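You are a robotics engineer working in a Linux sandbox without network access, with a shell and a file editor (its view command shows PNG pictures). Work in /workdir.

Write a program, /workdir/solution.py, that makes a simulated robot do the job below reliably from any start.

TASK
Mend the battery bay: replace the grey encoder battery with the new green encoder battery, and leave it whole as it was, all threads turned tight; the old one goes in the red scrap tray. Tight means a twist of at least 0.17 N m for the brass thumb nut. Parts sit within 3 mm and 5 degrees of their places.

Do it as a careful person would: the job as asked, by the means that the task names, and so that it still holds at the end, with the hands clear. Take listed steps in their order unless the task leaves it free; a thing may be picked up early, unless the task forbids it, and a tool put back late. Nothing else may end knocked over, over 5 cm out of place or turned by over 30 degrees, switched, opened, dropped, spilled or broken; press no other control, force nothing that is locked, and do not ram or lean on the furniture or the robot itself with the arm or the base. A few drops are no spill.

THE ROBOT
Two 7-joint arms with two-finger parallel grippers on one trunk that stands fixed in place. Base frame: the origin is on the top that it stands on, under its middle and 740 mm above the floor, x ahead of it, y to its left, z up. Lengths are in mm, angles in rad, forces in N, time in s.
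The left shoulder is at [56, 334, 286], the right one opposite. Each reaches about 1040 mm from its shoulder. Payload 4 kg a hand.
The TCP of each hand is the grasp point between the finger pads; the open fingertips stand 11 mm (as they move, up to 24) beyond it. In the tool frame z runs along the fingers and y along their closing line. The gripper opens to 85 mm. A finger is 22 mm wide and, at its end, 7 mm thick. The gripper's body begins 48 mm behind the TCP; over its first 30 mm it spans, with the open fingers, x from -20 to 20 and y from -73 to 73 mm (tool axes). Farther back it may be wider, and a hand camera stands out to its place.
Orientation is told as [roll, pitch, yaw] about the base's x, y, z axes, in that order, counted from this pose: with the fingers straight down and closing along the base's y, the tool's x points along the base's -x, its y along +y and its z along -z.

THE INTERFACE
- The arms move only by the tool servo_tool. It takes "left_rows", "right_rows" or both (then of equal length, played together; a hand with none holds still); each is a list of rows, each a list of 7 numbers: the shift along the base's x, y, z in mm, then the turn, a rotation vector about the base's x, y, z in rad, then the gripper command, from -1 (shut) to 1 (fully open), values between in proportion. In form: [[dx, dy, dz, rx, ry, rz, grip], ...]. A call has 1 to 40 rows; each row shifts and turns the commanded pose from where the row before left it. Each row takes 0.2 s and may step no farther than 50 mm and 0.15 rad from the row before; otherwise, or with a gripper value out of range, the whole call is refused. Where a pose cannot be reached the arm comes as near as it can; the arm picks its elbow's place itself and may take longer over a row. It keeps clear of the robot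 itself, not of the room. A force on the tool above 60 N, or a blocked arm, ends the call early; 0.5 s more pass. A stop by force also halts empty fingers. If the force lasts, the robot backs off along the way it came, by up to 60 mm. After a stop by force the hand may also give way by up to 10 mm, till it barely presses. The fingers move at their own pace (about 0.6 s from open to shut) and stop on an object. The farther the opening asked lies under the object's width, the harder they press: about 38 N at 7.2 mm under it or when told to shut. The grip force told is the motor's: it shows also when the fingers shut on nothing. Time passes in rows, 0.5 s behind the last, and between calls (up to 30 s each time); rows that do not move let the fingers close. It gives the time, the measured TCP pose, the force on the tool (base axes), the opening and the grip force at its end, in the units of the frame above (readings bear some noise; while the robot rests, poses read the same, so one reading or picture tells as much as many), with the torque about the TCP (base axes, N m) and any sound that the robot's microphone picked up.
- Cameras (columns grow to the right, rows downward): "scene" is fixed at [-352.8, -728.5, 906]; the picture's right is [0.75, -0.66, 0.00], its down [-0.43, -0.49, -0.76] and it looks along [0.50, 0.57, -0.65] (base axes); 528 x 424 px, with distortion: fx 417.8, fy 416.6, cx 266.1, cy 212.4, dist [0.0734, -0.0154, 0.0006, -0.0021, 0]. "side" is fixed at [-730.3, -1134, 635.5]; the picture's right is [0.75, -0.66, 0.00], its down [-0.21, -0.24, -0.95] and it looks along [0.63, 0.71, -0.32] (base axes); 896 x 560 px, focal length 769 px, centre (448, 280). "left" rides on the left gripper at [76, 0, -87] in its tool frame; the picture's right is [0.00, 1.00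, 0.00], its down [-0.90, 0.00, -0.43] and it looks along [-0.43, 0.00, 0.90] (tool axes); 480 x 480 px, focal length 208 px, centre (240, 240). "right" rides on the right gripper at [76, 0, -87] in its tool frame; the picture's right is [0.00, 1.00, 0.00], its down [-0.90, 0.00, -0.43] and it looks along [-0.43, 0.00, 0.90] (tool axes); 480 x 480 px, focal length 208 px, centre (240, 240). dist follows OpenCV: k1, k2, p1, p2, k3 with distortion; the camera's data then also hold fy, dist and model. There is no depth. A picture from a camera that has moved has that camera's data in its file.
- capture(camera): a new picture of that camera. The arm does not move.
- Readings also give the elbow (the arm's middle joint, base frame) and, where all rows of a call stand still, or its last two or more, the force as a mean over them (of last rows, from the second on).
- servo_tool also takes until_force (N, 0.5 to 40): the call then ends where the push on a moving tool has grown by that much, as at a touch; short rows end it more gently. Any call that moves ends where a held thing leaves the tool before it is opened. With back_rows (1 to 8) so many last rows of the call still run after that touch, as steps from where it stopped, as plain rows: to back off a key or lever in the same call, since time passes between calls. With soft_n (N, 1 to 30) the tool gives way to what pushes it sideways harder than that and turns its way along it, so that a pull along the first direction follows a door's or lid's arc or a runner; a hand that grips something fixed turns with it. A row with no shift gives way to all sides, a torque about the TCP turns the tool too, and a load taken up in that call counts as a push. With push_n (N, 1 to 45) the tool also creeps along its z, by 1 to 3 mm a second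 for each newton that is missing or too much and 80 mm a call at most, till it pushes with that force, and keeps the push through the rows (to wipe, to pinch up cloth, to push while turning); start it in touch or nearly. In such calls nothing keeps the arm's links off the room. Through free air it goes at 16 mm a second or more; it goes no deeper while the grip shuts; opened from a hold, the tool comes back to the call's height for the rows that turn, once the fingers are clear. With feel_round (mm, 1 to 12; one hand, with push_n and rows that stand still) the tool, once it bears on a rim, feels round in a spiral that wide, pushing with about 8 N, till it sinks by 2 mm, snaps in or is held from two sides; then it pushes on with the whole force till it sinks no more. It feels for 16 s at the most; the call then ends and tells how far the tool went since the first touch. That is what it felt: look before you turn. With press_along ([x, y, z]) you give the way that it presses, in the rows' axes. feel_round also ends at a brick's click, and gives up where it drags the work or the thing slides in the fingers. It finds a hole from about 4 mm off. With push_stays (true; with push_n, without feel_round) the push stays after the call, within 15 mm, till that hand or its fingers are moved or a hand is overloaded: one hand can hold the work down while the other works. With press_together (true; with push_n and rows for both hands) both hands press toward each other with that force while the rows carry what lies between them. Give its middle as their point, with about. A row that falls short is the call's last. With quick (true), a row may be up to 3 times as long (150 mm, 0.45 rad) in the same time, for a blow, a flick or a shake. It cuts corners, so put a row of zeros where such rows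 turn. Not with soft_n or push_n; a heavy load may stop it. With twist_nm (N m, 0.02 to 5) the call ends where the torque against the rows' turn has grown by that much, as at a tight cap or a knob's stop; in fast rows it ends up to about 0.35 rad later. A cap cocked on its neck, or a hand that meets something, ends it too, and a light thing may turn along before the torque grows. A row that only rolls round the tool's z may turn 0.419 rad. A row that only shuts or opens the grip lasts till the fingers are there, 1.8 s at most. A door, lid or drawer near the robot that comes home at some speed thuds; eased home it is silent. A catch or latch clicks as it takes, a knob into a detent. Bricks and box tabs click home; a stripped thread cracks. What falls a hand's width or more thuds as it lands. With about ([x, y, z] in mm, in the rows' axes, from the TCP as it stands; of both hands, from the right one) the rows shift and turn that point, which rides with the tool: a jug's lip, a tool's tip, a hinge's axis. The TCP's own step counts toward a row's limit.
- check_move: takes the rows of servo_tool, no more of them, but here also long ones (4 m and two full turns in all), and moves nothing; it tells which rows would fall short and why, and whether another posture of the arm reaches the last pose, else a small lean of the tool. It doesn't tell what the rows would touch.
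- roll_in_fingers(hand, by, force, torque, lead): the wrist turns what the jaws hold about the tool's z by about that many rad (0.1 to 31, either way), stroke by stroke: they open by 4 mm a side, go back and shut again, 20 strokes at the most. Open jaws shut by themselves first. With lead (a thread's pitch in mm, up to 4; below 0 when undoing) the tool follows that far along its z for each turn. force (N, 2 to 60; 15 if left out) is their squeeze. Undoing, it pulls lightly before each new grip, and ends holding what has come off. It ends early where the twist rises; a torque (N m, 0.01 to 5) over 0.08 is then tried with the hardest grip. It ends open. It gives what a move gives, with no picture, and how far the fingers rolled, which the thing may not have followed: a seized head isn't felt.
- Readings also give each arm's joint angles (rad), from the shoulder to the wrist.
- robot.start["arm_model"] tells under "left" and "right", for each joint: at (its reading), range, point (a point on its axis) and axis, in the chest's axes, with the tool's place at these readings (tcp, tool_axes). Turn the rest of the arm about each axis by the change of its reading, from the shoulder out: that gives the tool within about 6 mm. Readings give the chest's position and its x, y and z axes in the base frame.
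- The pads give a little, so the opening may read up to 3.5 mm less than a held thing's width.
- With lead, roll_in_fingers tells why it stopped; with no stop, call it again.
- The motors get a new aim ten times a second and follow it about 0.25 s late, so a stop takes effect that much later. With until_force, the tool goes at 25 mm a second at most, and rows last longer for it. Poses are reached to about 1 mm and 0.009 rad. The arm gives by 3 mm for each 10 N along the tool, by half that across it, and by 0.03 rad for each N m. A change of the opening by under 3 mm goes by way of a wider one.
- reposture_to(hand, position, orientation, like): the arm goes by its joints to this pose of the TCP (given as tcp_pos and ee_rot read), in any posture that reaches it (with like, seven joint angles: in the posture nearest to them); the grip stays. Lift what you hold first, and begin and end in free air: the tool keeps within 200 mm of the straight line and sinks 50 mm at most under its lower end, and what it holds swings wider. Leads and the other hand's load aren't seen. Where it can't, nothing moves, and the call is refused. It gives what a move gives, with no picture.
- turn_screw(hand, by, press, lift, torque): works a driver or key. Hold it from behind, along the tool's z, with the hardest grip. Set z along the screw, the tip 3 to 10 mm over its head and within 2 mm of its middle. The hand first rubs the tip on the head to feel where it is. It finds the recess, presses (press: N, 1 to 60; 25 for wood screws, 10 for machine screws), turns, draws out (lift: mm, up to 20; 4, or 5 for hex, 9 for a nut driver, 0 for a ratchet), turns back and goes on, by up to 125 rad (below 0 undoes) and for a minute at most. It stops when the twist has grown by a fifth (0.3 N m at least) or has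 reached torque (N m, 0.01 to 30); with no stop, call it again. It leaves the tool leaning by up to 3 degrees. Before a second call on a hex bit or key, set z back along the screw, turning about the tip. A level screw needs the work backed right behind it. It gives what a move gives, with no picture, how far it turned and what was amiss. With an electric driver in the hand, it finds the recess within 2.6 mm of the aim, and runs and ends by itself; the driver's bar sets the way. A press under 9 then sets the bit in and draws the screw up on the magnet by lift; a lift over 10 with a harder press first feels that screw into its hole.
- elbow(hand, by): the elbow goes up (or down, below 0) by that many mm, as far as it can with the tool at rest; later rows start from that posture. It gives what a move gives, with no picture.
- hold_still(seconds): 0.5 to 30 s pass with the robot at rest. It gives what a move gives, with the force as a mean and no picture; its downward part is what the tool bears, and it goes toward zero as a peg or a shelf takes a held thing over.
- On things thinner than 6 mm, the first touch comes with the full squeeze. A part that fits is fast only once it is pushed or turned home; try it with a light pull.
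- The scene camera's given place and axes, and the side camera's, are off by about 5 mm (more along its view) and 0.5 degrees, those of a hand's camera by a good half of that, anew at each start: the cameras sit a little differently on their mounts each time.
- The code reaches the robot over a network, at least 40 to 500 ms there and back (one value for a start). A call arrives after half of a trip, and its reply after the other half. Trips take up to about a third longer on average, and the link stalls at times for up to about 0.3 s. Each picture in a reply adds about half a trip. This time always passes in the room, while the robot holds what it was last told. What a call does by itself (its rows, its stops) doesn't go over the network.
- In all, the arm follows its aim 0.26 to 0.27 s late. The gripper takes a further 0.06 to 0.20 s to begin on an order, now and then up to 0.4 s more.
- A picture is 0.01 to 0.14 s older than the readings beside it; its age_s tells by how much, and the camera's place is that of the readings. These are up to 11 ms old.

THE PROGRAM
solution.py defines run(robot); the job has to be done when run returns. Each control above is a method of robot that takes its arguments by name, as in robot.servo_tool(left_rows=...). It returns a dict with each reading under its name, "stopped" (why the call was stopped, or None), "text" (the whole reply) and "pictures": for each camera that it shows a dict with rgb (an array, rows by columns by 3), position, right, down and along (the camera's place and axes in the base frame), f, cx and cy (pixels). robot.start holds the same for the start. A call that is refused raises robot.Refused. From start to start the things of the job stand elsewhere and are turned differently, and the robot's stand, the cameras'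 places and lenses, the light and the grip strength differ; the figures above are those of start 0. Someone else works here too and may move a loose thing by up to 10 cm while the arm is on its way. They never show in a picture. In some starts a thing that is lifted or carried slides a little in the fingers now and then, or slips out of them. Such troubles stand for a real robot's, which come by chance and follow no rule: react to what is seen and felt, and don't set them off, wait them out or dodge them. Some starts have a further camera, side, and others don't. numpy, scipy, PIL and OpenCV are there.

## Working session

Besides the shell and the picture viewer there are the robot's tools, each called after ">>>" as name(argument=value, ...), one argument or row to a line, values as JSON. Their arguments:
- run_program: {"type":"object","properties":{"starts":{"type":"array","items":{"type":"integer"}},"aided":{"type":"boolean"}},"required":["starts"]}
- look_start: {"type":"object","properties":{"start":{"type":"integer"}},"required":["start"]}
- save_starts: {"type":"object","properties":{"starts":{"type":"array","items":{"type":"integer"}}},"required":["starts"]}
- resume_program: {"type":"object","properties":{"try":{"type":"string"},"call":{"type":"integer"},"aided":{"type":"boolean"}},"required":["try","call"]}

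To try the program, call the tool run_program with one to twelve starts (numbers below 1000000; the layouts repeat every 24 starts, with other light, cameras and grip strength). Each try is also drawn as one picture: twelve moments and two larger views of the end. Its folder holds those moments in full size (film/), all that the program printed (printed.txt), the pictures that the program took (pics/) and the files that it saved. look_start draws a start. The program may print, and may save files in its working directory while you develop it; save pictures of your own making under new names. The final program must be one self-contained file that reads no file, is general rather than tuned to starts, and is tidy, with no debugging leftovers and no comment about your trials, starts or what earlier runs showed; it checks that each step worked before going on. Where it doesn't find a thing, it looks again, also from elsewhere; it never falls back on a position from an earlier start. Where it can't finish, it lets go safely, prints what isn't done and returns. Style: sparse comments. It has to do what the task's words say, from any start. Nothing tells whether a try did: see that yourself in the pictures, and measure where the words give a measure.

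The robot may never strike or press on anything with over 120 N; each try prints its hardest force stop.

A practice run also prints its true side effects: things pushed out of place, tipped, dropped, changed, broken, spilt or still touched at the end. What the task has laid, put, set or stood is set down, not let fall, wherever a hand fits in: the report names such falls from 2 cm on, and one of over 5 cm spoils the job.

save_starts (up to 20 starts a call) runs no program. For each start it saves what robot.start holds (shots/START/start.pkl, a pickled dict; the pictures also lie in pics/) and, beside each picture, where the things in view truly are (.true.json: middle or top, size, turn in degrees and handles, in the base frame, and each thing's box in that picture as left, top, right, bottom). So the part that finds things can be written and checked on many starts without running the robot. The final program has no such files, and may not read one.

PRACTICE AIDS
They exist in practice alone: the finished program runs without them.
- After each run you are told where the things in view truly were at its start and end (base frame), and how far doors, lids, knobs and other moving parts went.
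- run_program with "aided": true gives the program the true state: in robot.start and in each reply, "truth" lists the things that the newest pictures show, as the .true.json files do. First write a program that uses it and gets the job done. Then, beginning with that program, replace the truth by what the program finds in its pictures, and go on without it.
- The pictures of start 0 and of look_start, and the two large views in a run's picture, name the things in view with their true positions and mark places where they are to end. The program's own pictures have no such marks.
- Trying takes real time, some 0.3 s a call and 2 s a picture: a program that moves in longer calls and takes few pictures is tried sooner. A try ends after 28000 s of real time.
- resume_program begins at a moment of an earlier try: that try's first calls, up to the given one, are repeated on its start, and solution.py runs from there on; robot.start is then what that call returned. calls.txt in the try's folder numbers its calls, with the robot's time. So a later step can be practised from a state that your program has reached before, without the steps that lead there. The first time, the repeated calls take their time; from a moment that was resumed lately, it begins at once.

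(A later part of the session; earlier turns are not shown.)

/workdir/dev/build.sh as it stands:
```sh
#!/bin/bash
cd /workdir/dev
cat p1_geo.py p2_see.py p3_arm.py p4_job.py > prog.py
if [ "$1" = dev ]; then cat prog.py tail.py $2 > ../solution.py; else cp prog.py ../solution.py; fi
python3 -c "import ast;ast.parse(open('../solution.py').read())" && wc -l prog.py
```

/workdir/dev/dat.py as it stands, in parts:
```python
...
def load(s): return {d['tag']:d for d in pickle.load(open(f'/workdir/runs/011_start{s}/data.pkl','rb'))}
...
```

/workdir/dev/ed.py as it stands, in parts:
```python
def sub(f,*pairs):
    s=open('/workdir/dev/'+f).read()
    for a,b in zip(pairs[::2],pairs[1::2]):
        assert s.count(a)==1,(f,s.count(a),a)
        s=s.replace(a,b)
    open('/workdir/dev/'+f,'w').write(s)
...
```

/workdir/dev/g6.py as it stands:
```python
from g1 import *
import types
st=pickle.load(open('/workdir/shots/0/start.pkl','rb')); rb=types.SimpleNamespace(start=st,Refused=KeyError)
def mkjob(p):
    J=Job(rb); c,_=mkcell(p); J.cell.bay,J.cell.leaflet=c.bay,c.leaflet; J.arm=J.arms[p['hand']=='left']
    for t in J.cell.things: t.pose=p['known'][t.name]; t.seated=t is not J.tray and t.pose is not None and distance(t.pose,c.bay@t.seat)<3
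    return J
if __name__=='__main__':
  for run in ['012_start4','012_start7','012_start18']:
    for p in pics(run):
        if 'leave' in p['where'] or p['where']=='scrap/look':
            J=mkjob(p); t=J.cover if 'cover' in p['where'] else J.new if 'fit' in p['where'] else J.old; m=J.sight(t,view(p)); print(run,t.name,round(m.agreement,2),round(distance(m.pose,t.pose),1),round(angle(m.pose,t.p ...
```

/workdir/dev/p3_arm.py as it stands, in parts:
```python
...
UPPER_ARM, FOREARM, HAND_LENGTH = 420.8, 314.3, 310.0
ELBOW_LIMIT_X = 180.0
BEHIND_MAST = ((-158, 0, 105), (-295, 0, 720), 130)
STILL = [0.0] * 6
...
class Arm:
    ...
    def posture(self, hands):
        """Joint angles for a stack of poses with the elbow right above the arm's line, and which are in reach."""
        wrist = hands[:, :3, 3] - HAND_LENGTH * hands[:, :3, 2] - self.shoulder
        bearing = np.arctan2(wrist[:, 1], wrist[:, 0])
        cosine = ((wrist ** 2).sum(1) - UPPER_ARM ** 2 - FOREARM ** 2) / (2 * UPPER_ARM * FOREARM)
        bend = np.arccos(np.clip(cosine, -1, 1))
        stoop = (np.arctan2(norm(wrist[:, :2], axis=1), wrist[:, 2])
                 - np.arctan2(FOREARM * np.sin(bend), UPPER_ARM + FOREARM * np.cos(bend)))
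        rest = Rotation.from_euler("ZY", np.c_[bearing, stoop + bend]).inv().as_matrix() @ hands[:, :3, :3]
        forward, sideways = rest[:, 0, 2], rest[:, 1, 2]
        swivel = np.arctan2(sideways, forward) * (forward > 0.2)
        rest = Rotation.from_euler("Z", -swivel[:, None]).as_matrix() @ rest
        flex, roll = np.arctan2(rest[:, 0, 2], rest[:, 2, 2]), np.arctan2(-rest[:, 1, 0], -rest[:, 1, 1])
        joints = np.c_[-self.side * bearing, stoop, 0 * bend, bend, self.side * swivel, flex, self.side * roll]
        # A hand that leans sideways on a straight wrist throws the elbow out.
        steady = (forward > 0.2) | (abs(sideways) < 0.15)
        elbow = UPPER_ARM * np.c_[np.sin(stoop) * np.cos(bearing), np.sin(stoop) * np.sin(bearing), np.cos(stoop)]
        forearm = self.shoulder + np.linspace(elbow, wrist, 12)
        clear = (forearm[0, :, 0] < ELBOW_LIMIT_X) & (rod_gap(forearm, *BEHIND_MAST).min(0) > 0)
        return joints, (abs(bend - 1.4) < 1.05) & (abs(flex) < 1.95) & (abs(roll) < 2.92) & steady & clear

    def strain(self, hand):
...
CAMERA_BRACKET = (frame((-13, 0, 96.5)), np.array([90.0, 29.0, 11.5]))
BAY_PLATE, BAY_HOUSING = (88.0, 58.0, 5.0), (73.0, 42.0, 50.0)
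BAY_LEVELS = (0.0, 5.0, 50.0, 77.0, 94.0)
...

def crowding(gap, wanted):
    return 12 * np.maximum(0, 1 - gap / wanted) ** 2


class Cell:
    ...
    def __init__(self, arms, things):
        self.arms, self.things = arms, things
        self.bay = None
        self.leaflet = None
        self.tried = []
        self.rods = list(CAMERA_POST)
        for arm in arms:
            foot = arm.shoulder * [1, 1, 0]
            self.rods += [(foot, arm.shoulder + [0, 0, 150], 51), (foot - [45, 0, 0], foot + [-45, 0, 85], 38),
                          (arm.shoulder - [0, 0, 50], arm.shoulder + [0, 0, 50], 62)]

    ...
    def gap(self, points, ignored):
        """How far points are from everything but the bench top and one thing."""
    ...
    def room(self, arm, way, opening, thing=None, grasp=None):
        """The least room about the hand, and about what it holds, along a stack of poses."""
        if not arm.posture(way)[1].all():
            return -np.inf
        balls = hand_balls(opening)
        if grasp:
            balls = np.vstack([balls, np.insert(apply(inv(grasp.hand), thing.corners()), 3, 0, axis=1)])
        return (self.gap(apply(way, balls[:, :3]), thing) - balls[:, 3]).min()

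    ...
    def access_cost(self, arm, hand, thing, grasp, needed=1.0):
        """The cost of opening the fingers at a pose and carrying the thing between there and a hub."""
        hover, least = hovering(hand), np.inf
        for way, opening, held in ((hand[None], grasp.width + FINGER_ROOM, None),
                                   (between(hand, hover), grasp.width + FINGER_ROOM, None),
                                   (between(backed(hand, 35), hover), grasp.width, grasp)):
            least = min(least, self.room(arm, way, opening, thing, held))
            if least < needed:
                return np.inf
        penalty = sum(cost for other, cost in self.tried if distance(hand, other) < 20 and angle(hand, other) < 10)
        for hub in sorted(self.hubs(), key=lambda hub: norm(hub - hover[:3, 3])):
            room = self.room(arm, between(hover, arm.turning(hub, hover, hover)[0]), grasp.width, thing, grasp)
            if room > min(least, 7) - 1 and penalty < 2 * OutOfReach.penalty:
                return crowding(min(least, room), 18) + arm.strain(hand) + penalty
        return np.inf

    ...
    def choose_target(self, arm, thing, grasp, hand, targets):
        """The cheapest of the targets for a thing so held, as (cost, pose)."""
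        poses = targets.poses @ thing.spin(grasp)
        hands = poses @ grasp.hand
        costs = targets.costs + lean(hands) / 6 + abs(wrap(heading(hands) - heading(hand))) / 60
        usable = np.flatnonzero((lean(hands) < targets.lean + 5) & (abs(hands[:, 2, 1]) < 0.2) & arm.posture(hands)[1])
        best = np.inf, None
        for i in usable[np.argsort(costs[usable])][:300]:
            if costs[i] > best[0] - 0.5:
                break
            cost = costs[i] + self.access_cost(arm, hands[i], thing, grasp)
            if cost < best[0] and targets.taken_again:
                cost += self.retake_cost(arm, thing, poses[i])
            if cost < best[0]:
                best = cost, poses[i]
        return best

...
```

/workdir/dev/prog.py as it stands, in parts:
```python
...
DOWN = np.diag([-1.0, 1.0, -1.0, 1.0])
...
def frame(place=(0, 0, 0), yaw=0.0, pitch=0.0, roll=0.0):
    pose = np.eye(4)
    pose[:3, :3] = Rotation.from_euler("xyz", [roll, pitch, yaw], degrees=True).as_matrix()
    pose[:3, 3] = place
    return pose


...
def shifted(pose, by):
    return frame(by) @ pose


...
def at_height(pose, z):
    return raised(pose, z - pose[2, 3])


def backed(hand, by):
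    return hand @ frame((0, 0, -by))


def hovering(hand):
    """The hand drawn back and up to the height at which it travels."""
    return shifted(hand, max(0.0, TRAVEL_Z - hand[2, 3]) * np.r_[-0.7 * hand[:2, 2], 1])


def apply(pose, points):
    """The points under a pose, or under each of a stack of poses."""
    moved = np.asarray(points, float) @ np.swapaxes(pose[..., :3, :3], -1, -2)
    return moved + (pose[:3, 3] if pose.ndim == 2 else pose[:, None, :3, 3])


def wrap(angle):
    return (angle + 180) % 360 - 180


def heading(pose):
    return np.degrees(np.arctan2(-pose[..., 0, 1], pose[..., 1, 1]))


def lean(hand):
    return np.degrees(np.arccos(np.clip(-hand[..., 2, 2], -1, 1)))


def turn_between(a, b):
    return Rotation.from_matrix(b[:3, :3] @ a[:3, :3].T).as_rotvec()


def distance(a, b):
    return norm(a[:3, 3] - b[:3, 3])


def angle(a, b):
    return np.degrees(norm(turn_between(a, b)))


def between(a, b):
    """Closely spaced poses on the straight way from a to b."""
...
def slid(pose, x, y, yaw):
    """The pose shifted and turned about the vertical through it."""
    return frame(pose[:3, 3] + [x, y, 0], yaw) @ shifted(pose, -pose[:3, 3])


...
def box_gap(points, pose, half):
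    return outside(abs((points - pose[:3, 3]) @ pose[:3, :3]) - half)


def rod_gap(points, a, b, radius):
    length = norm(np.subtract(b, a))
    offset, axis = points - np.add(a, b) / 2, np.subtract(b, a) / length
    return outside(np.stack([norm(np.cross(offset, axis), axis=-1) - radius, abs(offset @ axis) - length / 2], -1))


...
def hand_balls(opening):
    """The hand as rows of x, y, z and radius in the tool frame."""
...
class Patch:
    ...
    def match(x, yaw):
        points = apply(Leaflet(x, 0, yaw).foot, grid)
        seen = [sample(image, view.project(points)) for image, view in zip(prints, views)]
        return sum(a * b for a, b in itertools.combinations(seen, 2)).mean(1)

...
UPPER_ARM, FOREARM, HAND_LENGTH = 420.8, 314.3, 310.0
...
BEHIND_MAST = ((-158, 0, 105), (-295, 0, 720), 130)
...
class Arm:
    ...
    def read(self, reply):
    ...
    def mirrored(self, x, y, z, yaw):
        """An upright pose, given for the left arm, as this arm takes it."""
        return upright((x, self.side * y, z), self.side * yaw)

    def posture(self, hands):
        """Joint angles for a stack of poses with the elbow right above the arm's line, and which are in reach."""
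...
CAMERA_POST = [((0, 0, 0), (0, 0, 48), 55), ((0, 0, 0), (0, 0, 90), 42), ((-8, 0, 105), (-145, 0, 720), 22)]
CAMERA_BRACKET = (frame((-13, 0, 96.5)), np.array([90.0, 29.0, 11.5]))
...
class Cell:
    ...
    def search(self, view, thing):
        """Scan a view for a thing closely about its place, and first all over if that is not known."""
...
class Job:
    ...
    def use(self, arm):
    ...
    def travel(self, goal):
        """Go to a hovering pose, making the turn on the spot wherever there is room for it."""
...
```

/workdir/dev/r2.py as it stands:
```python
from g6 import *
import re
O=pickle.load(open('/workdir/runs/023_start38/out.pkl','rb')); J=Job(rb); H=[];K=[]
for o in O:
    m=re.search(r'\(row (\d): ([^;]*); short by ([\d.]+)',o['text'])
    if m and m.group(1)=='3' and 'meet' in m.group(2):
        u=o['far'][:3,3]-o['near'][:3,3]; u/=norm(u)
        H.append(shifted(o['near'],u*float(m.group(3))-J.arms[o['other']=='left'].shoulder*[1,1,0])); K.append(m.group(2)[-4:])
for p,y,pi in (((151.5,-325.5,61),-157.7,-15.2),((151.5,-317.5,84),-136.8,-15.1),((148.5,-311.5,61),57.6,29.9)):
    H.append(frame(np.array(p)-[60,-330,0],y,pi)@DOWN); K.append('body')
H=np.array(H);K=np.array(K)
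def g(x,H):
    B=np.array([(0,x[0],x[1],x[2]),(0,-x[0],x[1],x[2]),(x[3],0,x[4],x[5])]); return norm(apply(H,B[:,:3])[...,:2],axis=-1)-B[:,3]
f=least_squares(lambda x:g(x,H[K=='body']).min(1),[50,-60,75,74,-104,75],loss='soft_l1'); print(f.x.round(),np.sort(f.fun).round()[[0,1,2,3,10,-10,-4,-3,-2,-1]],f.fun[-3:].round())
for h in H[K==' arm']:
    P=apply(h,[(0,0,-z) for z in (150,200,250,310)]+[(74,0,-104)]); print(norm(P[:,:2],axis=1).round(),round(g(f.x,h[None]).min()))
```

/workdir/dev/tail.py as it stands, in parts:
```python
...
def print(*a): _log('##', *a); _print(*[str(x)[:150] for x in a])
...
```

```bash
cd /workdir/dev; export OMP_NUM_THREADS=1; cat > r3.py <<'E'
exec(open('r2.py').read().split('def g(')[0])
def g(x,H):
    B=np.array([(x[6],x[0],x[1],x[2]),(x[6],-x[0],x[1],x[2]),(x[3],x[7],x[4],x[5]),(x[3],-x[7],x[4],x[5]),(0,0,x[8],x[9])]); return norm(apply(H,B[:,:3])[...,:2],axis=-1)-B[:,3]
rng=np.random.default_rng(0); R=[]
for i in range(40):
    f=least_squares(lambda x:g(x,H[K=='body']).min(1),np.array([55,-20,70,74,-104,75,0,0,-60,95])+rng.normal(0,8,10),loss='soft_l1'); R.append((f.cost,i,f))
for c,i,f in sorted(R)[:4]: print(round(c),f.x.round(),np.sort(f.fun).round()[[0,1,2,3,10,-10,-4,-3,-2,-1]],f.fun[-3:].round())
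E
python3 r3.py
```

```text
136 [  55.  -35.   75.   46. -109.  103.   -1.    0. -107.  116.] [-11.  -7.  -5.  -5.  -3.   4.   5.   5.   5.   6.] [ 3.  1. -2.]
137 [  50.  -42.   79.   46. -108.  103.    0.   -0.  -93.  113.] [-11.  -7.  -6.  -4.  -3.   4.   5.   6.   6.   6.] [ 2.  0. -2.]
138 [  50.  -42.   79.   46. -108.  103.    0.   -0.  -90.  112.] [-11.  -7.  -6.  -5.  -3.   4.   6.   6.   6.   6.] [ 2.  0. -2.]
138 [  54.  -36.   76.   44. -108.  105.   -1.    0. -110.  116.] [-11.  -7.  -7.  -5.  -3.   4.   5.   5.   5.   6.] [ 3.  1. -2.]
```

```bash
cd /workdir/dev; cat > x7.py <<'E'
_steps = Job.steps
_OUT = []
def _row(a, b, g): return [*map(float, np.r_[b[:3, 3] - a[:3, 3], turn_between(a, b)]), g]
def _probe(s, arm):
    s.use(arm); rng = np.random.default_rng(1 + arm.side + int(s.cell.bay[0, 3]) + int(abs(s.cell.leaflet.foot[0, 3])))
    r = arm.robot.r
    for yaw0 in (0, 60, 120, 180, 235):
        s.travel(arm.mirrored(s.cell.bay[0, 3], 0, 152, yaw0))
        for k in range(60):
            yaw = arm.side * yaw0 + rng.uniform(-30, 30)
            if k < 12:
                b = np.radians(rng.uniform(-110, 110)); u = np.array([np.cos(b), np.sin(b), 0]); pitch = rng.choice([0, 0, 15, -15, 30, -30])
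                far, near = [frame(u * d + [0, 0, 28], yaw, pitch) @ DOWN for d in (170, 40)]
                ps = [arm.pose, at_height(far, 152), far, near]
            else:
                near = backed(frame((rng.uniform(-40, 260), rng.uniform(70, 300) * rng.choice([-1, 1]), 10), yaw, rng.choice([30, -30, 45, -45])) @ DOWN, 25)
                far = hovering(near)
                if not arm.posture(np.array([near]))[1][0]: continue
                ps = [arm.pose, slid(arm.pose, 0, 0, wrap(yaw - heading(arm.pose))), far, near]
            t = r.check_move(**{arm.name + '_rows': [_row(a, c, 0.0) for a, c in zip(ps, ps[1:])]})
            _OUT.append(dict(arm=arm.name, kind=k < 12, ps=ps, text=t['text']))
Job.steps = lambda s: _steps(s)[:2] + [('probe', lambda a: _probe(s, a), a) for a in s.arms[::-1]]
_r2 = run
def run(robot):
    _r2(robot); _pk.dump(_OUT, open('out.pkl', 'wb'))
E
./build.sh dev x7.py
```

```text
1480 prog.py
```

>>> run_program(
  starts=[38,9,3],
  aided=true,
)

```text
start 38: the program ran to its end; ended at 300 s after 309 calls; force stops 0; side effects: none; picture: runs/024_start38/film.png
truly, at the start (base frame, mm): battery cover middle [115.0, 0.0, 87.0], turned -90.0 degrees; green encoder battery middle [3.0, -142.0, 13.0], turned 12.0 degrees; brass thumb nut middle [115.0, 56.0, 90.0], turned -90.0 degrees; brass thumb nut middle [115.0, -56.0, 90.0], turned -90.0 degrees; grey encoder battery middle [115.0, 0.0, 63.0], turned -90.0 degrees; red scrap tray top [26.0, 143.0, 4.0], turned -78.0 degrees; gripper leaflet middle [214.0, -690.0, 133.0], turned -90.0 degrees; carton leaflet middle [234.0, 910.0, 133.0], turned -90.0 degrees; red tape gun middle [-86.0, 644.0, 29.0], turned 10.0 degrees
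truly, at the end (base frame, mm): battery cover middle [115.0, 0.0, 87.0], turned -90.0 degrees; green encoder battery middle [3.0, -142.0, 13.0], turned 12.0 degrees; brass thumb nut middle [115.0, 56.0, 90.0], turned -90.0 degrees; brass thumb nut middle [115.0, -56.0, 90.0], turned -90.0 degrees; grey encoder battery middle [115.0, 0.0, 63.0], turned -90.0 degrees; red scrap tray top [26.0, 143.0, 4.0], turned -78.0 degrees; gripper leaflet middle [214.0, -690.0, 133.0], turned -90.0 degrees; carton leaflet middle [234.0, 910.0, 133.0], turned -90.0 degrees; red tape gun middle [-86.0, 644.0, 29.0], turned 10.0 degrees
The battery bay is mended.

start 9: the program ran to its end; ended at 248 s after 302 calls; force stops 0; side effects: none; picture: runs/024_start9/film.png
truly, at the start (base frame, mm): battery cover middle [115.0, 0.0, 87.0], turned -90.0 degrees; green encoder battery middle [-1.0, -202.0, 13.0], turned -115.0 degrees; brass thumb nut middle [115.0, 56.0, 90.0], turned -90.0 degrees; brass thumb nut middle [115.0, -56.0, 90.0], turned -90.0 degrees; grey encoder battery middle [115.0, 0.0, 63.0], turned -90.0 degrees; red scrap tray top [74.0, 189.0, 4.0], turned -65.0 degrees; gripper leaflet middle [214.0, -690.0, 133.0], turned -90.0 degrees; carton leaflet middle [234.0, 910.0, 133.0], turned -90.0 degrees; red tape gun middle [-86.0, 644.0, 29.0], turned 10.0 degrees
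truly, at the end (base frame, mm): battery cover middle [115.0, 0.0, 87.0], turned -90.0 degrees; green encoder battery middle [-1.0, -202.0, 13.0], turned -115.0 degrees; brass thumb nut middle [115.0, 56.0, 90.0], turned -90.0 degrees; brass thumb nut middle [115.0, -56.0, 90.0], turned -90.0 degrees; grey encoder battery middle [115.0, 0.0, 63.0], turned -90.0 degrees; red scrap tray top [74.0, 189.0, 4.0], turned -65.0 degrees; gripper leaflet middle [214.0, -690.0, 133.0], turned -90.0 degrees; carton leaflet middle [234.0, 910.0, 133.0], turned -90.0 degrees; red tape gun middle [-86.0, 644.0, 29.0], turned 10.0 degrees
The battery bay is mended.

start 3: the program ran to its end; ended at 208 s after 305 calls; force stops 0; side effects: none; picture: runs/024_start3/film.png
truly, at the start (base frame, mm): battery cover middle [115.0, 0.0, 87.0], turned -90.0 degrees; green encoder battery middle [78.0, -121.0, 13.0], turned -112.0 degrees; brass thumb nut middle [115.0, 56.0, 90.0], turned -90.0 degrees; brass thumb nut middle [115.0, -56.0, 90.0], turned -90.0 degrees; grey encoder battery middle [115.0, 0.0, 63.0], turned -90.0 degrees; red scrap tray top [11.0, 173.0, 4.0], turned -103.0 degrees; gripper leaflet middle [214.0, -690.0, 133.0], turned -90.0 degrees; carton leaflet middle [234.0, 910.0, 133.0], turned -90.0 degrees; red tape gun middle [-86.0, 644.0, 29.0], turned 10.0 degrees
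truly, at the end (base frame, mm): battery cover middle [115.0, 0.0, 87.0], turned -90.0 degrees; green encoder battery middle [78.0, -121.0, 13.0], turned -112.0 degrees; brass thumb nut middle [115.0, 56.0, 90.0], turned -90.0 degrees; brass thumb nut middle [115.0, -56.0, 90.0], turned -90.0 degrees; grey encoder battery middle [115.0, 0.0, 63.0], turned -90.0 degrees; red scrap tray top [11.0, 173.0, 4.0], turned -103.0 degrees; gripper leaflet middle [214.0, -690.0, 133.0], turned -90.0 degrees; carton leaflet middle [234.0, 910.0, 133.0], turned -90.0 degrees; red tape gun middle [-86.0, 644.0, 29.0], turned 10.0 degrees
The battery bay is mended.
```

```bash
cd /workdir/dev; export OMP_NUM_THREADS=1; cat > r4.py <<'E'
from g6 import *
import re
O=sum([pickle.load(open(f'/workdir/runs/024_start{s}/out.pkl','rb')) for s in (38,9,3)],[]); J=Job(rb); C=collections.Counter()
B=hand_balls(42.5); R=[]; M=[]
KB=np.array([(0,50,-42,79),(0,-50,-42,79),(46,0,-108,103),(0,0,-93,113),(0,0,-200,113),(0,0,-310,113)])
def mast(arm,hands):
    wrist = hands[:, :3, 3] - HAND_LENGTH * hands[:, :3, 2] - arm.shoulder
    j=arm.posture(hands)[0]; bearing,stoop=-arm.side*j[:,0],j[:,1]
    elbow = UPPER_ARM * np.c_[np.sin(stoop) * np.cos(bearing), np.sin(stoop) * np.sin(bearing), np.cos(stoop)]
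    return rod_gap(arm.shoulder + np.linspace(elbow, wrist, 12), *BEHIND_MAST).min()
for o in O:
    m=re.search(r'\(row (\d): ([^;]*); short by ([\d.]+)',o['text']); arm=J.arms[o['arm']=='left']
    far,near=o['ps'][-2:]; why=m.group(2)[-12:] if m and 'meet' in m.group(2) else m.group(2)[:12] if m else 'ok'
    if o['kind']:
        if m and m.group(1)=='3' and 'meet' in m.group(2):
            u=far[:3,3]-near[:3,3]; u/=norm(u); h=shifted(near,u*float(m.group(3))); P=apply(h,B[:,:3])
            G=np.array([box_gap(P,*CAMERA_BRACKET)]+[rod_gap(P,*r) for r in CAMERA_POST])-B[:,3]
            R.append((round(G.min()),int(G.min(1).argmin()),B[G.min(0).argmin(),:3].round().astype(int).tolist(),h))
    else:
        w=between(far,near)
        if arm.posture(w)[1].all():
            P=apply(w,B[:,:3]); g=(np.min([box_gap(P,*CAMERA_BRACKET)]+[rod_gap(P,*r) for r in J.cell.rods],0)-B[:,3]).min()
            k=min((norm((apply(w,KB[:,:3])-a.shoulder)[...,:2],axis=-1)-KB[:,3]).min() for a in J.arms)
            if g>1: M.append((why,m and m.group(1),round(mast(arm,w)),round(g),round(k),m and m.group(3),round(arm.posture(w)[0][:,3].min(),2)))
if __name__=='__main__':
  print([r[:3] for r in sorted(R,key=lambda r:r[0])][::4]); print(collections.Counter(m[0] for m in M))
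  for m in sorted(m for m in M if m[0]!='ok'): print(*m)
  print(sorted(m[2] for m in M if m[0]=='ok')[:30]); print(sorted(m[3] for m in M if m[0]=='ok')[:30]);print(sorted(m[4] for m in M if m[0]=='ok')[:10])
E
python3 r4.py
```

```text
[(-33, 0, [0, 20, -70]), (-32, 0, [0, 0, -100]), (-30, 0, [0, 20, -70]), (-29, 0, [0, 0, -100]), (-28, 0, [0, -20, -70]), (-26, 0, [0, -20, -70]), (-24, 0, [0, 0, -100]), (-22, 0, [74, 0, -104]), (-22, 0, [74, 0, -104]), (-22, 0, [0, 20, -70]), (-20, 0, [8, 57, -80]), (-20, 0, [0, -20, -70]), (-20, 0, [-8, 57, -80]), (-19, 0, [8, 57, -80]), (-19, 0, [74, 0, -104]), (-18, 0, [0, 0, -100]), (-17, 0, [0, -20, -70]), (-16, 0, [0, -20, -70]), (-16, 1, [-8, 25, 18]), (-15, 0, [0, 0, -100]), (-14, 1, [-8, 25, 18]), (-14, 0, [0, -20, -70]), (-13, 0, [-8, -57, -80]), (-13, 0, [-8, -57, -80]), (-13, 0, [8, -57, -80]), (-13, 0, [0, -20, -70]), (-12, 0, [-8, -57, -80]), (-12, 0, [0, -20, -70]), (-12, 1, [-8, 25, 18]), (-10, 0, [0, -20, -70]), (-9, 1, [-8, -25, 18]), (-9, 0, [-8, -57, -80]), (-7, 0, [8, -57, -80]), (-6, 2, [-8, 57, -80]), (-6, 0, [74, 0, -104]), (-5, 1, [8, 25, 18]), (-4, 1, [-8, -25, 18]), (-3, 2, [-8, 57, -80]), (-3, 0, [74, 0, -104]), (-2, 0, [8, 57, -80]), (-1, 0, [-8, 57, -80]), (-1, 0, [-8, 57, -80]), (0, 0, [8, -57, -80]), (0, 0, [-8, -57, -80]), (1, 3, [52, 32, -150]), (1, 0, [0, -20, -70]), (2, 1, [-4, 31, -17]), (3, 1, [8, -25, 18]), (4, 1, [-8, -25, 18]), (4, 1, [-5, 39, -35]), (5, 1, [5, -39, -35]), (5, 1, [-5, 39, -35]), (5, 1, [5, 39, -35]), (6, 3, [0, 0, -310]), (7, 1, [-5, -39, -35]), (7, 0, [-8, -57, -80]), (7, 1, [-5, -39, -35]), (8, 1, [5, -39, -35]), (8, 1, [-5, -39, -35]), (9, 1, [5, -39, -35]), (10, 1, [8, 25, 18]), (12, 1, [-5, -39, -35])]
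Counter({'ok': 127, "robot's body": 14})
robot's body 2 1 27 23 10.0 0.67
robot's body 2 6 27 42 136.0 1.74
robot's body 2 8 27 22 176.0 1.51
robot's body 2 10 39 91 144.0 1.12
robot's body 2 12 20 104 137.0 1.18
robot's body 2 13 29 116 182.0 2.11
robot's body 2 42 28 108 132.0 2.24
robot's body 2 49 6 94 131.0 1.15
robot's body 3 18 10 81 6.0 1.34
robot's body 3 87 5 58 28.0 1.29
robot's body 3 232 6 -9 54.0 1.66
robot's body 3 270 14 -5 20.0 1.71
robot's body 3 271 1 -14 94.0 1.06
robot's body 3 271 6 -5 38.0 1.53
[3, 5, 9, 19, 22, 24, 26, 27, 28, 35, 36, 38, 40, 42, 42, 44, 47, 49, 49, 50, 50, 59, 62, 68, 69, 71, 73, 75, 80, 80]
[2, 2, 4, 4, 4, 5, 6, 6, 6, 7, 8, 8, 8, 8, 9, 9, 10, 10, 10, 11, 12, 12, 12, 13, 13, 14, 15, 15, 15, 17]
[-1, 5, 6, 6, 6, 7, 9, 9, 10, 10]
```

```bash
cd /workdir/dev; cat t10.py; cat t6.py; cat ed.py; cat n1.py | head -20
mkdir -p old3; cp p?_*.py old3/
```

```text
from t6 import *
rng=np.random.default_rng(int(sys.argv[1])); n=0
while n<int(sys.argv[2]):
    bx=rng.choice([115,165]); J=Job(rb); C=J.cell; C.bay=frame((bx,0,0),-90); C.leaflet=Leaflet(bx+rng.uniform(70,105),rng.uniform(-100,100),0)
    J.tray.pose=frame((60,190,12.5),-80); arm=J.arms[1]; t=J.nuts[0]; J.new.pose=frame((rng.uniform(30,170),rng.uniform(-240,-110),12.5),rng.uniform(0,180))
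    for o in J.nuts+[J.cover]:
        o.seated=False; o.pose=C.choose_target(arm,o,o.plain_grasp(1),upright((0,0,0),180),C.spots(o,LAYINGS[0]))[1]
    k=2*rng.integers(2); top=rng.random()<.2
    pl=np.r_[bx+rng.uniform(-20,20),rng.uniform(-25,25),50] if top else np.r_[rng.uniform(-20,220),rng.uniform(-260,-90),0]
    t.pose=t.resting(frame(pl,rng.uniform(0,360))@[ON_SIDE,ON_END,UPSIDE_DOWN][k],pl[2])
    if C.gap(apply(t.pose,t.corners()),t).min()<-1: continue
    n+=1; out=[]; t0=time.time()
    for hop in range(5):
        if C.choose_grasp(t,J.seats(t,[0]),arm): out.append('SEAT'); break
        for i,A in enumerate(LAYINGS):
            S=C.spots(t,A); p=C.choose_grasp(t,S,arm)
            if p: break
        else: out.append('STUCK'); break
        arm,g=p; P=C.choose_target(arm,t,g,t.pose@g.hand,S)[1]; out.append(f'{arm.name[0]}{d(t.pose@g.hand)}>{i}{d(P@g.hand)}')
        up=P[2,:3]; j=abs(up).argmax(); v=P[:3,j]*np.sign(up[j]); R=np.eye(4); R[:3,:3]=Rotation.align_vectors([[0,0,1]],[v])[0].as_matrix()@P[:3,:3]; R[:3,3]=P[:3,3]; t.pose=t.resting(R)
    print(bx,'SEU'[k],pl.round(),*out,f'{time.time()-t0:.0f}s',flush=True)
# offline planner test
import pickle,types,time,json,glob,sys
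from prog import *
from dat import S,load
st=pickle.load(open('/workdir/shots/0/start.pkl','rb')); rb=types.SimpleNamespace(start=st,Refused=KeyError)
def d(P): return f"({P[0,3]:.0f},{P[1,3]:.0f} h{heading(P):.0f} l{lean(P):.0f})"
def sim(bx,g,gy,tr,ty,lf):
    J=Job(rb); C=J.cell; C.bay=frame((bx,0,0),-90); C.leaflet=Leaflet(*lf)
    for t in C.things:
        if t.seated: t.pose=C.bay@t.seat
    J.new.pose=frame((*g,12.5),gy); J.tray.pose=frame((*tr,12.5),ty); arm=J.arms[1]; out=[]; t0=time.time()
    def tf(t,T,seat=False):
        nonlocal arm
        p=C.choose_grasp(t,T,arm)
        if not p: out.append(t.name[:5]+':NONE'); return False
        arm,gr=p; c,P=C.choose_target(arm,t,gr,t.pose@gr.hand,T)
        out.append(f"{t.name[:5]}:{arm.name[0]}"+('' if t.seated or (seat and t is not J.new) else d(t.pose@gr.hand))+'>'+(f'h{heading(P@gr.hand):.0f}' if seat else d(P@gr.hand))); t.pose=P; t.seated=seat; return True
    for t in J.nuts:
        gr=t.plain_grasp(arm.side); c,P=C.choose_target(arm,t,gr,upright((0,0,0),180),C.spots(t,LAYINGS[0])); t.pose=P; t.seated=False; out.append('N'+d(P@gr.hand))
    tf(J.cover,C.spots(J.cover,LAYINGS[0]))
    tf(J.old,J.in_tray(J.old))
    for t,y in ((J.new,[0]),(J.cover,[0,180]),(J.nuts[0],range(0,360,30)),(J.nuts[1],range(0,360,30))):
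        for k in range(3):
            if tf(t,J.seats(t,y),True) or not tf(t,C.spots(t,LAYINGS[0])): break
    print(bx,g,gy,*out,f'{time.time()-t0:.0f}s')
if __name__=='__main__':
  for s in S:
    D=load(s); T={t['name']:t for x in D.values() for t in x['truth']}; L=T['battery leaflet']; g=T['green encoder battery']; t=T['red scrap tray']
    print(s,end=' '); sim(T['battery cover']['centre'][0],g['centre'][:2],g['yaw'],t['top'][:2],t['yaw'],(L['centre'][0]-60+L['centre'][1]*np.tan(np.radians(L['yaw']+90)),L['centre'][1],L['yaw']+90))
def sub(f,*pairs):
    s=open('/workdir/dev/'+f).read()
    for a,b in zip(pairs[::2],pairs[1::2]):
        assert s.count(a)==1,(f,s.count(a),a)
        s=s.replace(a,b)
    open('/workdir/dev/'+f,'w').write(s)
def cut(f,a,b,new):
    s=open('/workdir/dev/'+f).read(); i=s.index(a); j=s.index(b,i+1) if b else len(s)
    open('/workdir/dev/'+f,'w').write(s[:i]+new+s[j:])
from g6 import *
RUNS=['014_start3','014_start13','014_start9','014_start14','012_start7','012_start18','015_start3','015_start9','015_start13','015_start1']
def nutcases(far=330):
    for run in RUNS:
        for p in pics(run):
            if p['bay'] is None or p['leaflet'] is None: continue
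            for t in true(p,'thumb'):
                c=np.array(t['centre'],float)
                if c[2]>40 or c[2]<0 or t['tilt'] is None or norm(np.array(p['cam']['position'])-c)>far: continue
                yield p,t,c
if __name__=='__main__':
    seen=collections.Counter()
    for p,t,c in nutcases():
        k=(p['run'],tuple(c.round()),round(t['tilt']/90))
        if not seen[k] and k[2]: print(k,{a:b for a,b in t.items() if a not in('name',)})
        seen[k]+=1
    print(seen)
```

```bash
cd /workdir/dev; export OMP_NUM_THREADS=1; python3 - <<'E'
from ed import *
sub('p3_arm.py','''ELBOW_LIMIT_X = 180.0
BEHIND_MAST = ((-158, 0, 105), (-295, 0, 720), 130)''','''ELBOW_LIMIT_X = 205.0
BEHIND_MAST = ((-158, 0, 105), (-295, 0, 720), 142)''',
'''"""Joint angles for a stack of poses with the elbow right above the arm's line, and which are in reach."""''',
'''"""Joint angles for a stack of poses with the elbow right above the arm's line, and the arm's leeway there."""''',
'''        clear = (forearm[0, :, 0] < ELBOW_LIMIT_X) & (rod_gap(forearm, *BEHIND_MAST).min(0) > 0)
        return joints, (abs(bend - 1.4) < 1.05) & (abs(flex) < 1.95) & (abs(roll) < 2.92) & steady & clear
''','''        leeway = np.minimum(ELBOW_LIMIT_X - forearm[0, :, 0], rod_gap(forearm, *BEHIND_MAST).min(0))
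        in_reach = (abs(bend - 1.4) < 1.05) & (abs(flex) < 1.95) & (abs(roll) < 2.92) & steady & (leeway > 0)
        return joints, np.where(in_reach, leeway, -np.inf)
''',
'''        if not arm.posture(way)[1].all():
            return -np.inf
''','''        leeway = arm.posture(way)[1].min() / 3
        if leeway < 0:
            return leeway
        for other in self.arms:
            apart = norm((apply(way, KEPT_OFF_ARM_BASE[:, :3]) - other.shoulder)[..., :2], axis=-1)
            leeway = min(leeway, (apart - KEPT_OFF_ARM_BASE[:, 3]).min())
''',
'''        return (self.gap(apply(way, balls[:, :3]), thing) - balls[:, 3]).min()''','''        return min(leeway, (self.gap(apply(way, balls[:, :3]), thing) - balls[:, 3]).min())''',
'''        usable = np.flatnonzero((lean(hands) < targets.lean + 5) & (abs(hands[:, 2, 1]) < 0.2) & arm.posture(hands)[1])
''','''        level = (lean(hands) < targets.lean + 5) & (abs(hands[:, 2, 1]) < 0.2)
        usable = np.flatnonzero(level & (arm.posture(hands)[1] > 0))
''',
'''BAY_PLATE, BAY_HOUSING =''','''KEPT_OFF_ARM_BASE = np.array([(0, 50, -42, 82), (0, -50, -42, 82), (46, 0, -108, 106)]
                             + [(0, 0, z, 116) for z in (-93, -200, -310)])
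BAY_PLATE, BAY_HOUSING =''')
sub('n1.py',"'015_start1']","'015_start1','022_start38','022_start9','022_start3','022_start30','022_start40']")
E
./build.sh dev; rm -f /tmp/nut.pkl; (timeout 550 python3 n3.py > /tmp/n3a.txt 2>&1 &) ; timeout 500 python3 t6.py > /tmp/t6.txt; grep -c NONE /tmp/t6.txt; cut -c1-330 /tmp/t6.txt | head -30
```

```text
1488 prog.py
4
1 115.0 [7.0, -244.0] -95.0 N(99,-144 h-180 l0) N(131,-208 h-180 l0) cover:l>(35,-144 h120 l0) grey :r>(47,183 h-13 l0) green:NONE green:l(8,-233 h85 l30)>(184,-176 h-180 l30) green:l(195,-176 h90 l0)>h-0 cover:l>h90 right:l>h30 left :l>h-180 4s
2 115.0 [51.0, -114.0] 137.0 N(115,-160 h-180 l0) N(67,-192 h-150 l0) cover:r>(211,256 h-90 l0) grey :r>(102,207 h155 l0) green:l(51,-114 h47 l0)>h-180 cover:r>h-90 right:l>h-0 left :l>h-150 3s
4 115.0 [88.0, -133.0] 97.0 N(131,-208 h-180 l0) N(147,-144 h150 l0) cover:l>(35,-160 h120 l0) grey :r>(37,196 h45 l0) green:l(88,-133 h-173 l0)>h-0 cover:l>h90 right:l>h-180 left :l>h60 3s
5 165.0 [52.0, -230.0] 96.0 N(117,-144 h-180 l0) N(53,-128 h-180 l0) cover:l>(181,-192 h90 l0) grey :r>(153,198 h-104 l0) green:NONE green:l(51,-219 h96 l30)>(91,-202 h150 l30) green:l(101,-208 h-120 l0)>h-0 cover:l>h90 right:l>h30 left :l>h30 5s
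7 115.0 [43.0, -249.0] 6.0 N(99,-144 h-180 l0) N(131,-208 h-180 l0) cover:l>(35,-144 h120 l0) grey :r>(59,185 h-9 l0) green:NONE green:l(42,-238 h96 l30)>(185,-235 h150 l30) green:l(195,-240 h150 l0)>h0 cover:l>h90 right:l>h30 left :l>h-180 3s
12 115.0 [168.0, -117.0] 9.0 N(83,-144 h-180 l0) N(131,-192 h-180 l0) cover:l>(35,-160 h120 l0) grey :r>(84,177 h3 l0) green:l(168,-117 h99 l0)>h-0 cover:l>h90 right:l>h30 left :l>h-0 3s
15 165.0 [80.0, -93.0] -160.0 N(133,-144 h-180 l0) N(69,-176 h-180 l0) cover:l>(181,-256 h150 l0) grey :r>(61,199 h42 l0) green:NONE green:l(75,-95 h20 l15)>(34,-117 h60 l15) green:l(37,-112 h60 l0)>h90 cover:l>h90 right:l>h30 left :l>h30 6s
17 115.0 [122.0, -191.0] -116.0 N(67,-144 h-180 l0) N(115,-112 h90 l0) cover:l>(35,-192 h-60 l0) grey :r>(28,183 h12 l0) green:l(122,-191 h-26 l0)>h0 cover:l>h90 right:l>h30 left :l>h90 3s
18 165.0 [109.0, -195.0] 143.0 N(149,-144 h-180 l0) N(69,-128 h-180 l0) cover:l>(21,-160 h120 l0) grey :r>(113,171 h-101 l0) green:l(109,-195 h-37 l0)>h90 cover:l>h90 right:l>h30 left :l>h30 4s
21 115.0 [189.0, -48.0] -89.0 N(99,-144 h-180 l0) N(131,-208 h-180 l0) cover:l>(35,-160 h120 l0) grey :r>(60,178 h6 l0) green:r(189,-48 h1 l0)>h-0 cover:l>h90 right:l>h30 left :l>h-180 3s
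```

```bash
cd /workdir/dev; export OMP_NUM_THREADS=1; cat > r5.py <<'E'
from prog import *
import re,glob
for f in sorted(glob.glob('/workdir/runs/0[12]*/log.txt')):
    R=[]
    for l in open(f):
        m=re.match(r"(\d+) t(\d+) ([LR]) (\S+) p (\S+) r (\S+)",l)
        if m:
            h=frame(eval(m.group(5)),*eval(m.group(6))[::-1])@DOWN
            k=np.array([norm((apply(h,KEPT_OFF_ARM_BASE[:,:3])-[60,y,0])[:,:2],axis=-1)-KEPT_OFF_ARM_BASE[:,3] for y in (330,-330)])
            R.append((round(k.min()),int(k.min(0).argmin()),m.group(5),m.group(6),'reach' in l))
    if R and min(R)[0]<6: print(f.split('/')[3],min(R))
E
python3 r5.py; cat /tmp/n3a.txt
```

```text
012_start7 (2, 2, '41.1,-237.5,34.9', '-0.2,29.6,94.8', False)
013_start1 (-16, 2, '10.0,-239.2,35.2', '-0.1,14.8,85.0', False)
014_start13 (-1, 1, '124.9,-216.0,153.4', '0.0,-0.3,-30.7', False)
014_start14 (-7, 3, '58.0,-242.5,72.8', '0.2,-15.1,-59.2', False)
014_start3 (-8, 3, '111.0,-263.0,46.0', '0.0,-15.0,-128.0', True)
018_start4 (-13, 0, '89.7,-210.7,54.2', '0.0,45.1,179.7', False)
019_start18 (3, 5, '115.5,-223.2,152.3', '0.0,0.3,-150.0', False)
019_start4 (-13, 0, '86.1,-210.6,53.4', '0.0,45.3,-179.9', False)
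022_start3 (-16, 0, '120.8,-240.2,28.8', '0.5,30.1,140.3', False)
022_start38 (-6, 2, '148.2,-311.2,60.9', '-0.1,29.9,57.6', True)
```

```bash
cd /workdir/dev; export OMP_NUM_THREADS=1; cat > r3.py <<'E'
exec(open('r2.py').read().split('def g(')[0])
HB=hand_balls(85)
def g(x,H):
    B=np.array([(x[0],x[1],x[2],x[3]),(x[0],-x[1],x[2],x[3]),(x[7],0,x[4],x[5])]); a=norm(apply(H,B[:,:3])[...,:2],axis=-1)-B[:,3]
    b=(norm(apply(H,HB[:,:3])[...,:2],axis=-1)-HB[:,3]-x[6]).min(1); b[-3:]=99
    return np.c_[a,b]
rng=np.random.default_rng(0); R=[]
T=np.array([frame(p,y,pi)@DOWN for p,y,pi in [((10,-239.2,35.2),85,14.8),((58,-242.5,72.8),-59.2,-15.1),((41.1,-237.5,34.9),94.8,29.6)]]); T[:,:3,3]-=[60,-330,0]
for i in range(25):
    f=least_squares(lambda x:g(x,H).min(1),np.array([55,30,-120,80,-105,113,52,0])+rng.normal(0,8,8),loss='soft_l1'); R.append((f.cost,i,f))
for c,i,f in sorted(R)[:4]: print(round(c),f.x.round(),np.sort(f.fun).round()[[0,1,2,3,10,-10,-4,-3,-2,-1]],f.fun[-3:].round(),g(f.x,T).min(1).round())
b=g(np.r_[f.x[:6],51,0],H)[:-3,-1]
for h,k,v in sorted(zip(H,K,b),key=lambda r:-r[2])[:30]:
    u=h[:3,3]*[1,1,0]; print(k,round(v),(u/norm(u)@h[:3,:3]).round(1),round(np.degrees(np.arctan2(u[1],u[0]))),round(norm(u)),end=' | ')
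E
python3 r3.py; cat /tmp/n3a.txt
```

```text
237 [ 98.  27. -90.  43. -98. 104.  53. -10.] [-17. -15. -13. -12.  -6.   4.   6.   6.   8.   8.] [3. 2. 1.] [-10.  -2.  12.]
237 [ 86. -12. -94.  63. -98. 104.  53. -10.] [-16. -15. -12. -12.  -5.   5.   7.   7.   8.   9.] [3. 2. 1.] [-9. -2.  3.]
238 [ 42.   4. -63.  84. -98. 103.  53. -11.] [-17. -15. -13. -12.  -5.   4.   6.   6.   8.   8.] [ 3.  2. -0.] [-3. -3.  4.]
238 [ 42.   4. -63.  84. -98. 103.  53. -11.] [-17. -15. -13. -12.  -5.   4.   6.   6.   8.   8.] [ 3.  2. -0.] [-3. -3.  4.]
body 27 [ 0.9  0.3 -0.3] -7 92 | body 24 [ 0.9 -0.3 -0.2] -20 92 | body 24 [ 1.  -0.1 -0.3] 10 88 | body 12 [ 0.8  0.6 -0.2] 2 92 |  arm 11 [-0.6  0.8  0.2] -29 153 |  arm 10 [-0.7  0.6  0.2] -29 167 | body 9 [ 0.9  0.1 -0.5] 2 62 | body 8 [-0.3  0.9 -0.2] 15 116 | body 8 [ 0.2  1.  -0.1] -32 129 | body 8 [-0.7 -0.7  0. ] 40 134 | body 8 [-0.7 -0.5 -0.4] 28 92 |  arm 8 [1.  0.2 0. ] 152 115 | body 8 [ 0.3  0.9 -0.2] -68 109 | body 8 [-0.9 -0.3 -0.2] 58 122 | body 8 [ 0.4 -0.9 -0.1] 12 120 | body 7 [-0.3 -0.9  0. ] -8 131 | body 7 [ 0.8 -0.6 -0.2] -115 85 | body 7 [-0.7  0.6 -0.4] -21 91 | body 7 [0.2 1.  0. ] -32 132 | body 7 [-0.7  0.7  0. ] -58 135 | body 6 [-0.6  0.8  0. ] -2 129 | body 6 [-0.9  0.1 -0.5] 14 92 | body 6 [-0.2  1.  -0.1] -26 126 | body 6 [-0.4 -0.9 -0.2] -86 106 | body 6 [-0.7  0.6 -0.4] -73 90 | body 5 [-0.1 -1.  -0.1] 30 122 | body 5 [ 0.3  0.9 -0.2] -90 106 | body 5 [-1.   0.2  0. ] -76 151 |  arm 5 [ 0.7 -0.7  0. ] -3 112 |  arm 5 [ 0.8 -0.7  0. ] 28 112 | 
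```

```bash
cd /workdir/dev; export OMP_NUM_THREADS=1; cat > r3.py <<'E'
exec(open('r2.py').read().split('def g(')[0])
def g(h,op,rod):
    HB=hand_balls(op); P=apply(h,HB[:,:3])
    return [(rod_gap(P,*r)-HB[:,3]).min().round() for r in (((0,0,0),(0,0,436),55),rod)]
for rod in (((30,0,0),(30,0,200),46),((30,0,100),(30,0,200),46),((0,0,100),(0,0,140),75),((30,0,125),(30,0,200),48),((45,0,130),(45,0,200),35),((45,0,150),(45,0,250),45)):
    G=np.array([g(h,85 if i<len(H)-3 else 37,rod) for i,h in enumerate(H)])
    print(rod,[tuple(map(int,x)) for x in G[G[:,1]<G[:,0]]][:16],np.sort(G.min(1))[[0,1,2,-3,-2,-1]])
E
python3 r3.py; cat /tmp/n3a.txt
```

```text
((30, 0, 0), (30, 0, 200), 46) [(-1, -18), (-3, -6), (-1, -5), (4, -13), (1, -19), (1, -6), (-2, -9), (4, -4), (3, -18), (4, -12), (1, -2), (-1, -9), (23, 2), (20, -1), (5, -3), (1, -11)] [-19. -19. -18.   3.   4.   5.]
((30, 0, 100), (30, 0, 200), 46) [(-1, -12), (-1, -5), (4, -13), (1, -11), (1, -5), (-2, -9), (4, -4), (3, -11), (4, -12), (-1, -9), (23, 2), (20, -1), (5, -3), (1, -11), (-1, -9), (8, 0)] [-19. -17. -17.   3.   4.   5.]
((0, 0, 100), (0, 0, 140), 75) [(-4, -11), (-1, -4), (-7, -11), (-3, -5), (-1, -12), (4, 1), (0, -11), (-1, -11), (4, -6), (1, -11), (1, -11), (1, -19), (-2, -11), (-2, -22), (-1, -15), (4, -13)] [-23. -22. -21.   3.   4.   4.]
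((30, 0, 125), (30, 0, 200), 48) [(-1, -14), (-9, -11), (4, -15), (1, -1), (1, -5), (-2, -11), (4, -6), (4, -14), (-1, -11), (23, 0), (20, -3), (5, -3), (1, 0), (8, -2), (-1, -17), (2, -19)] [-19. -19. -19.   4.   4.   4.]
((45, 0, 130), (45, 0, 200), 35) [(-1, -15), (4, -13), (1, -1), (1, -7), (-2, -10), (4, 3), (4, -11), (-1, -2), (23, -1), (20, -4), (5, -3), (8, -3), (-1, -11), (2, -20), (2, -19), (7, -13)] [-21. -20. -20.   4.   4.   4.]
((45, 0, 150), (45, 0, 250), 45) [(-1, -25), (4, -23), (1, -11), (1, -17), (-2, -20), (4, -7), (3, -3), (4, -21), (-1, -12), (23, -4), (20, -7), (5, -1), (1, -8), (-4, -12), (8, -6), (4, -5)] [-30. -29. -28.   4.   4.   4.]
```

```bash
cd /workdir/dev; export OMP_NUM_THREADS=1; cat /tmp/n3a.txt; python3 - <<'E'
from ed import *
sub('p3_arm.py','''        for other in self.arms:
            apart = norm((apply(way, KEPT_OFF_ARM_BASE[:, :3]) - other.shoulder)[..., :2], axis=-1)
            leeway = min(leeway, (apart - KEPT_OFF_ARM_BASE[:, 3]).min())
''','','''KEPT_OFF_ARM_BASE = np.array([(0, 50, -42, 82), (0, -50, -42, 82), (46, 0, -108, 106)]
                             + [(0, 0, z, 116) for z in (-93, -200, -310)])
''','','[0, 0, 150], 51)','[0, 0, 150], 55)',
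'''        penalty = sum(cost for other, cost in self.tried if distance(hand, other) < 20 and angle(hand, other) < 10)
''','''        penalty = sum(cost for other, cost in self.tried if alike(hand, other))
''','''def crowding(gap, wanted):''','''def alike(hand, other):
    return distance(hand, other) < 20 and angle(hand, other) < 25 and norm(hand[:3, 2] - other[:3, 2]) < 0.17


def crowding(gap, wanted):''')
E
./build.sh dev; timeout 500 python3 t6.py > /tmp/t6.txt; grep -c NONE /tmp/t6.txt; grep NONE /tmp/t6.txt | cut -c1-330; cat /tmp/n3a.txt; pgrep -f n3.py
```

```text
1487 prog.py
4
1 115.0 [7.0, -244.0] -95.0 N(99,-144 h-180 l0) N(131,-208 h-180 l0) cover:l>(35,-144 h120 l0) grey :r>(47,183 h-13 l0) green:NONE green:l(8,-233 h85 l30)>(184,-176 h-180 l30) green:l(195,-176 h90 l0)>h-0 cover:l>h90 right:l>h30 left :l>h-180 3s
5 165.0 [52.0, -230.0] 96.0 N(117,-144 h-180 l0) N(53,-128 h-180 l0) cover:l>(181,-192 h90 l0) grey :r>(153,198 h-104 l0) green:NONE green:l(51,-219 h96 l30)>(91,-202 h150 l30) green:l(101,-208 h-120 l0)>h-0 cover:l>h90 right:l>h30 left :l>h30 5s
7 115.0 [43.0, -249.0] 6.0 N(99,-144 h-180 l0) N(131,-208 h-180 l0) cover:l>(35,-144 h120 l0) grey :r>(59,185 h-9 l0) green:NONE green:l(42,-238 h96 l30)>(185,-235 h150 l30) green:l(195,-240 h150 l0)>h0 cover:l>h90 right:l>h30 left :l>h-180 3s
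15 165.0 [80.0, -93.0] -160.0 N(133,-144 h-180 l0) N(69,-176 h-180 l0) cover:l>(181,-256 h150 l0) grey :r>(61,199 h42 l0) green:NONE green:l(75,-95 h20 l15)>(34,-117 h60 l15) green:l(37,-112 h60 l0)>h90 cover:l>h90 right:l>h30 left :l>h30 5s
7176
7178
```

```bash
sleep 120; cat /tmp/n3a.txt; ps aux | grep n3.py | head -3
```

```text
agent     7176  0.0  0.0   7696  3264 ?        S    01:17   0:00 timeout 550 python3 n3.py
agent     7280  0.0  0.0   4320  2644 ?        S    01:21   0:00 grep n3.py
```

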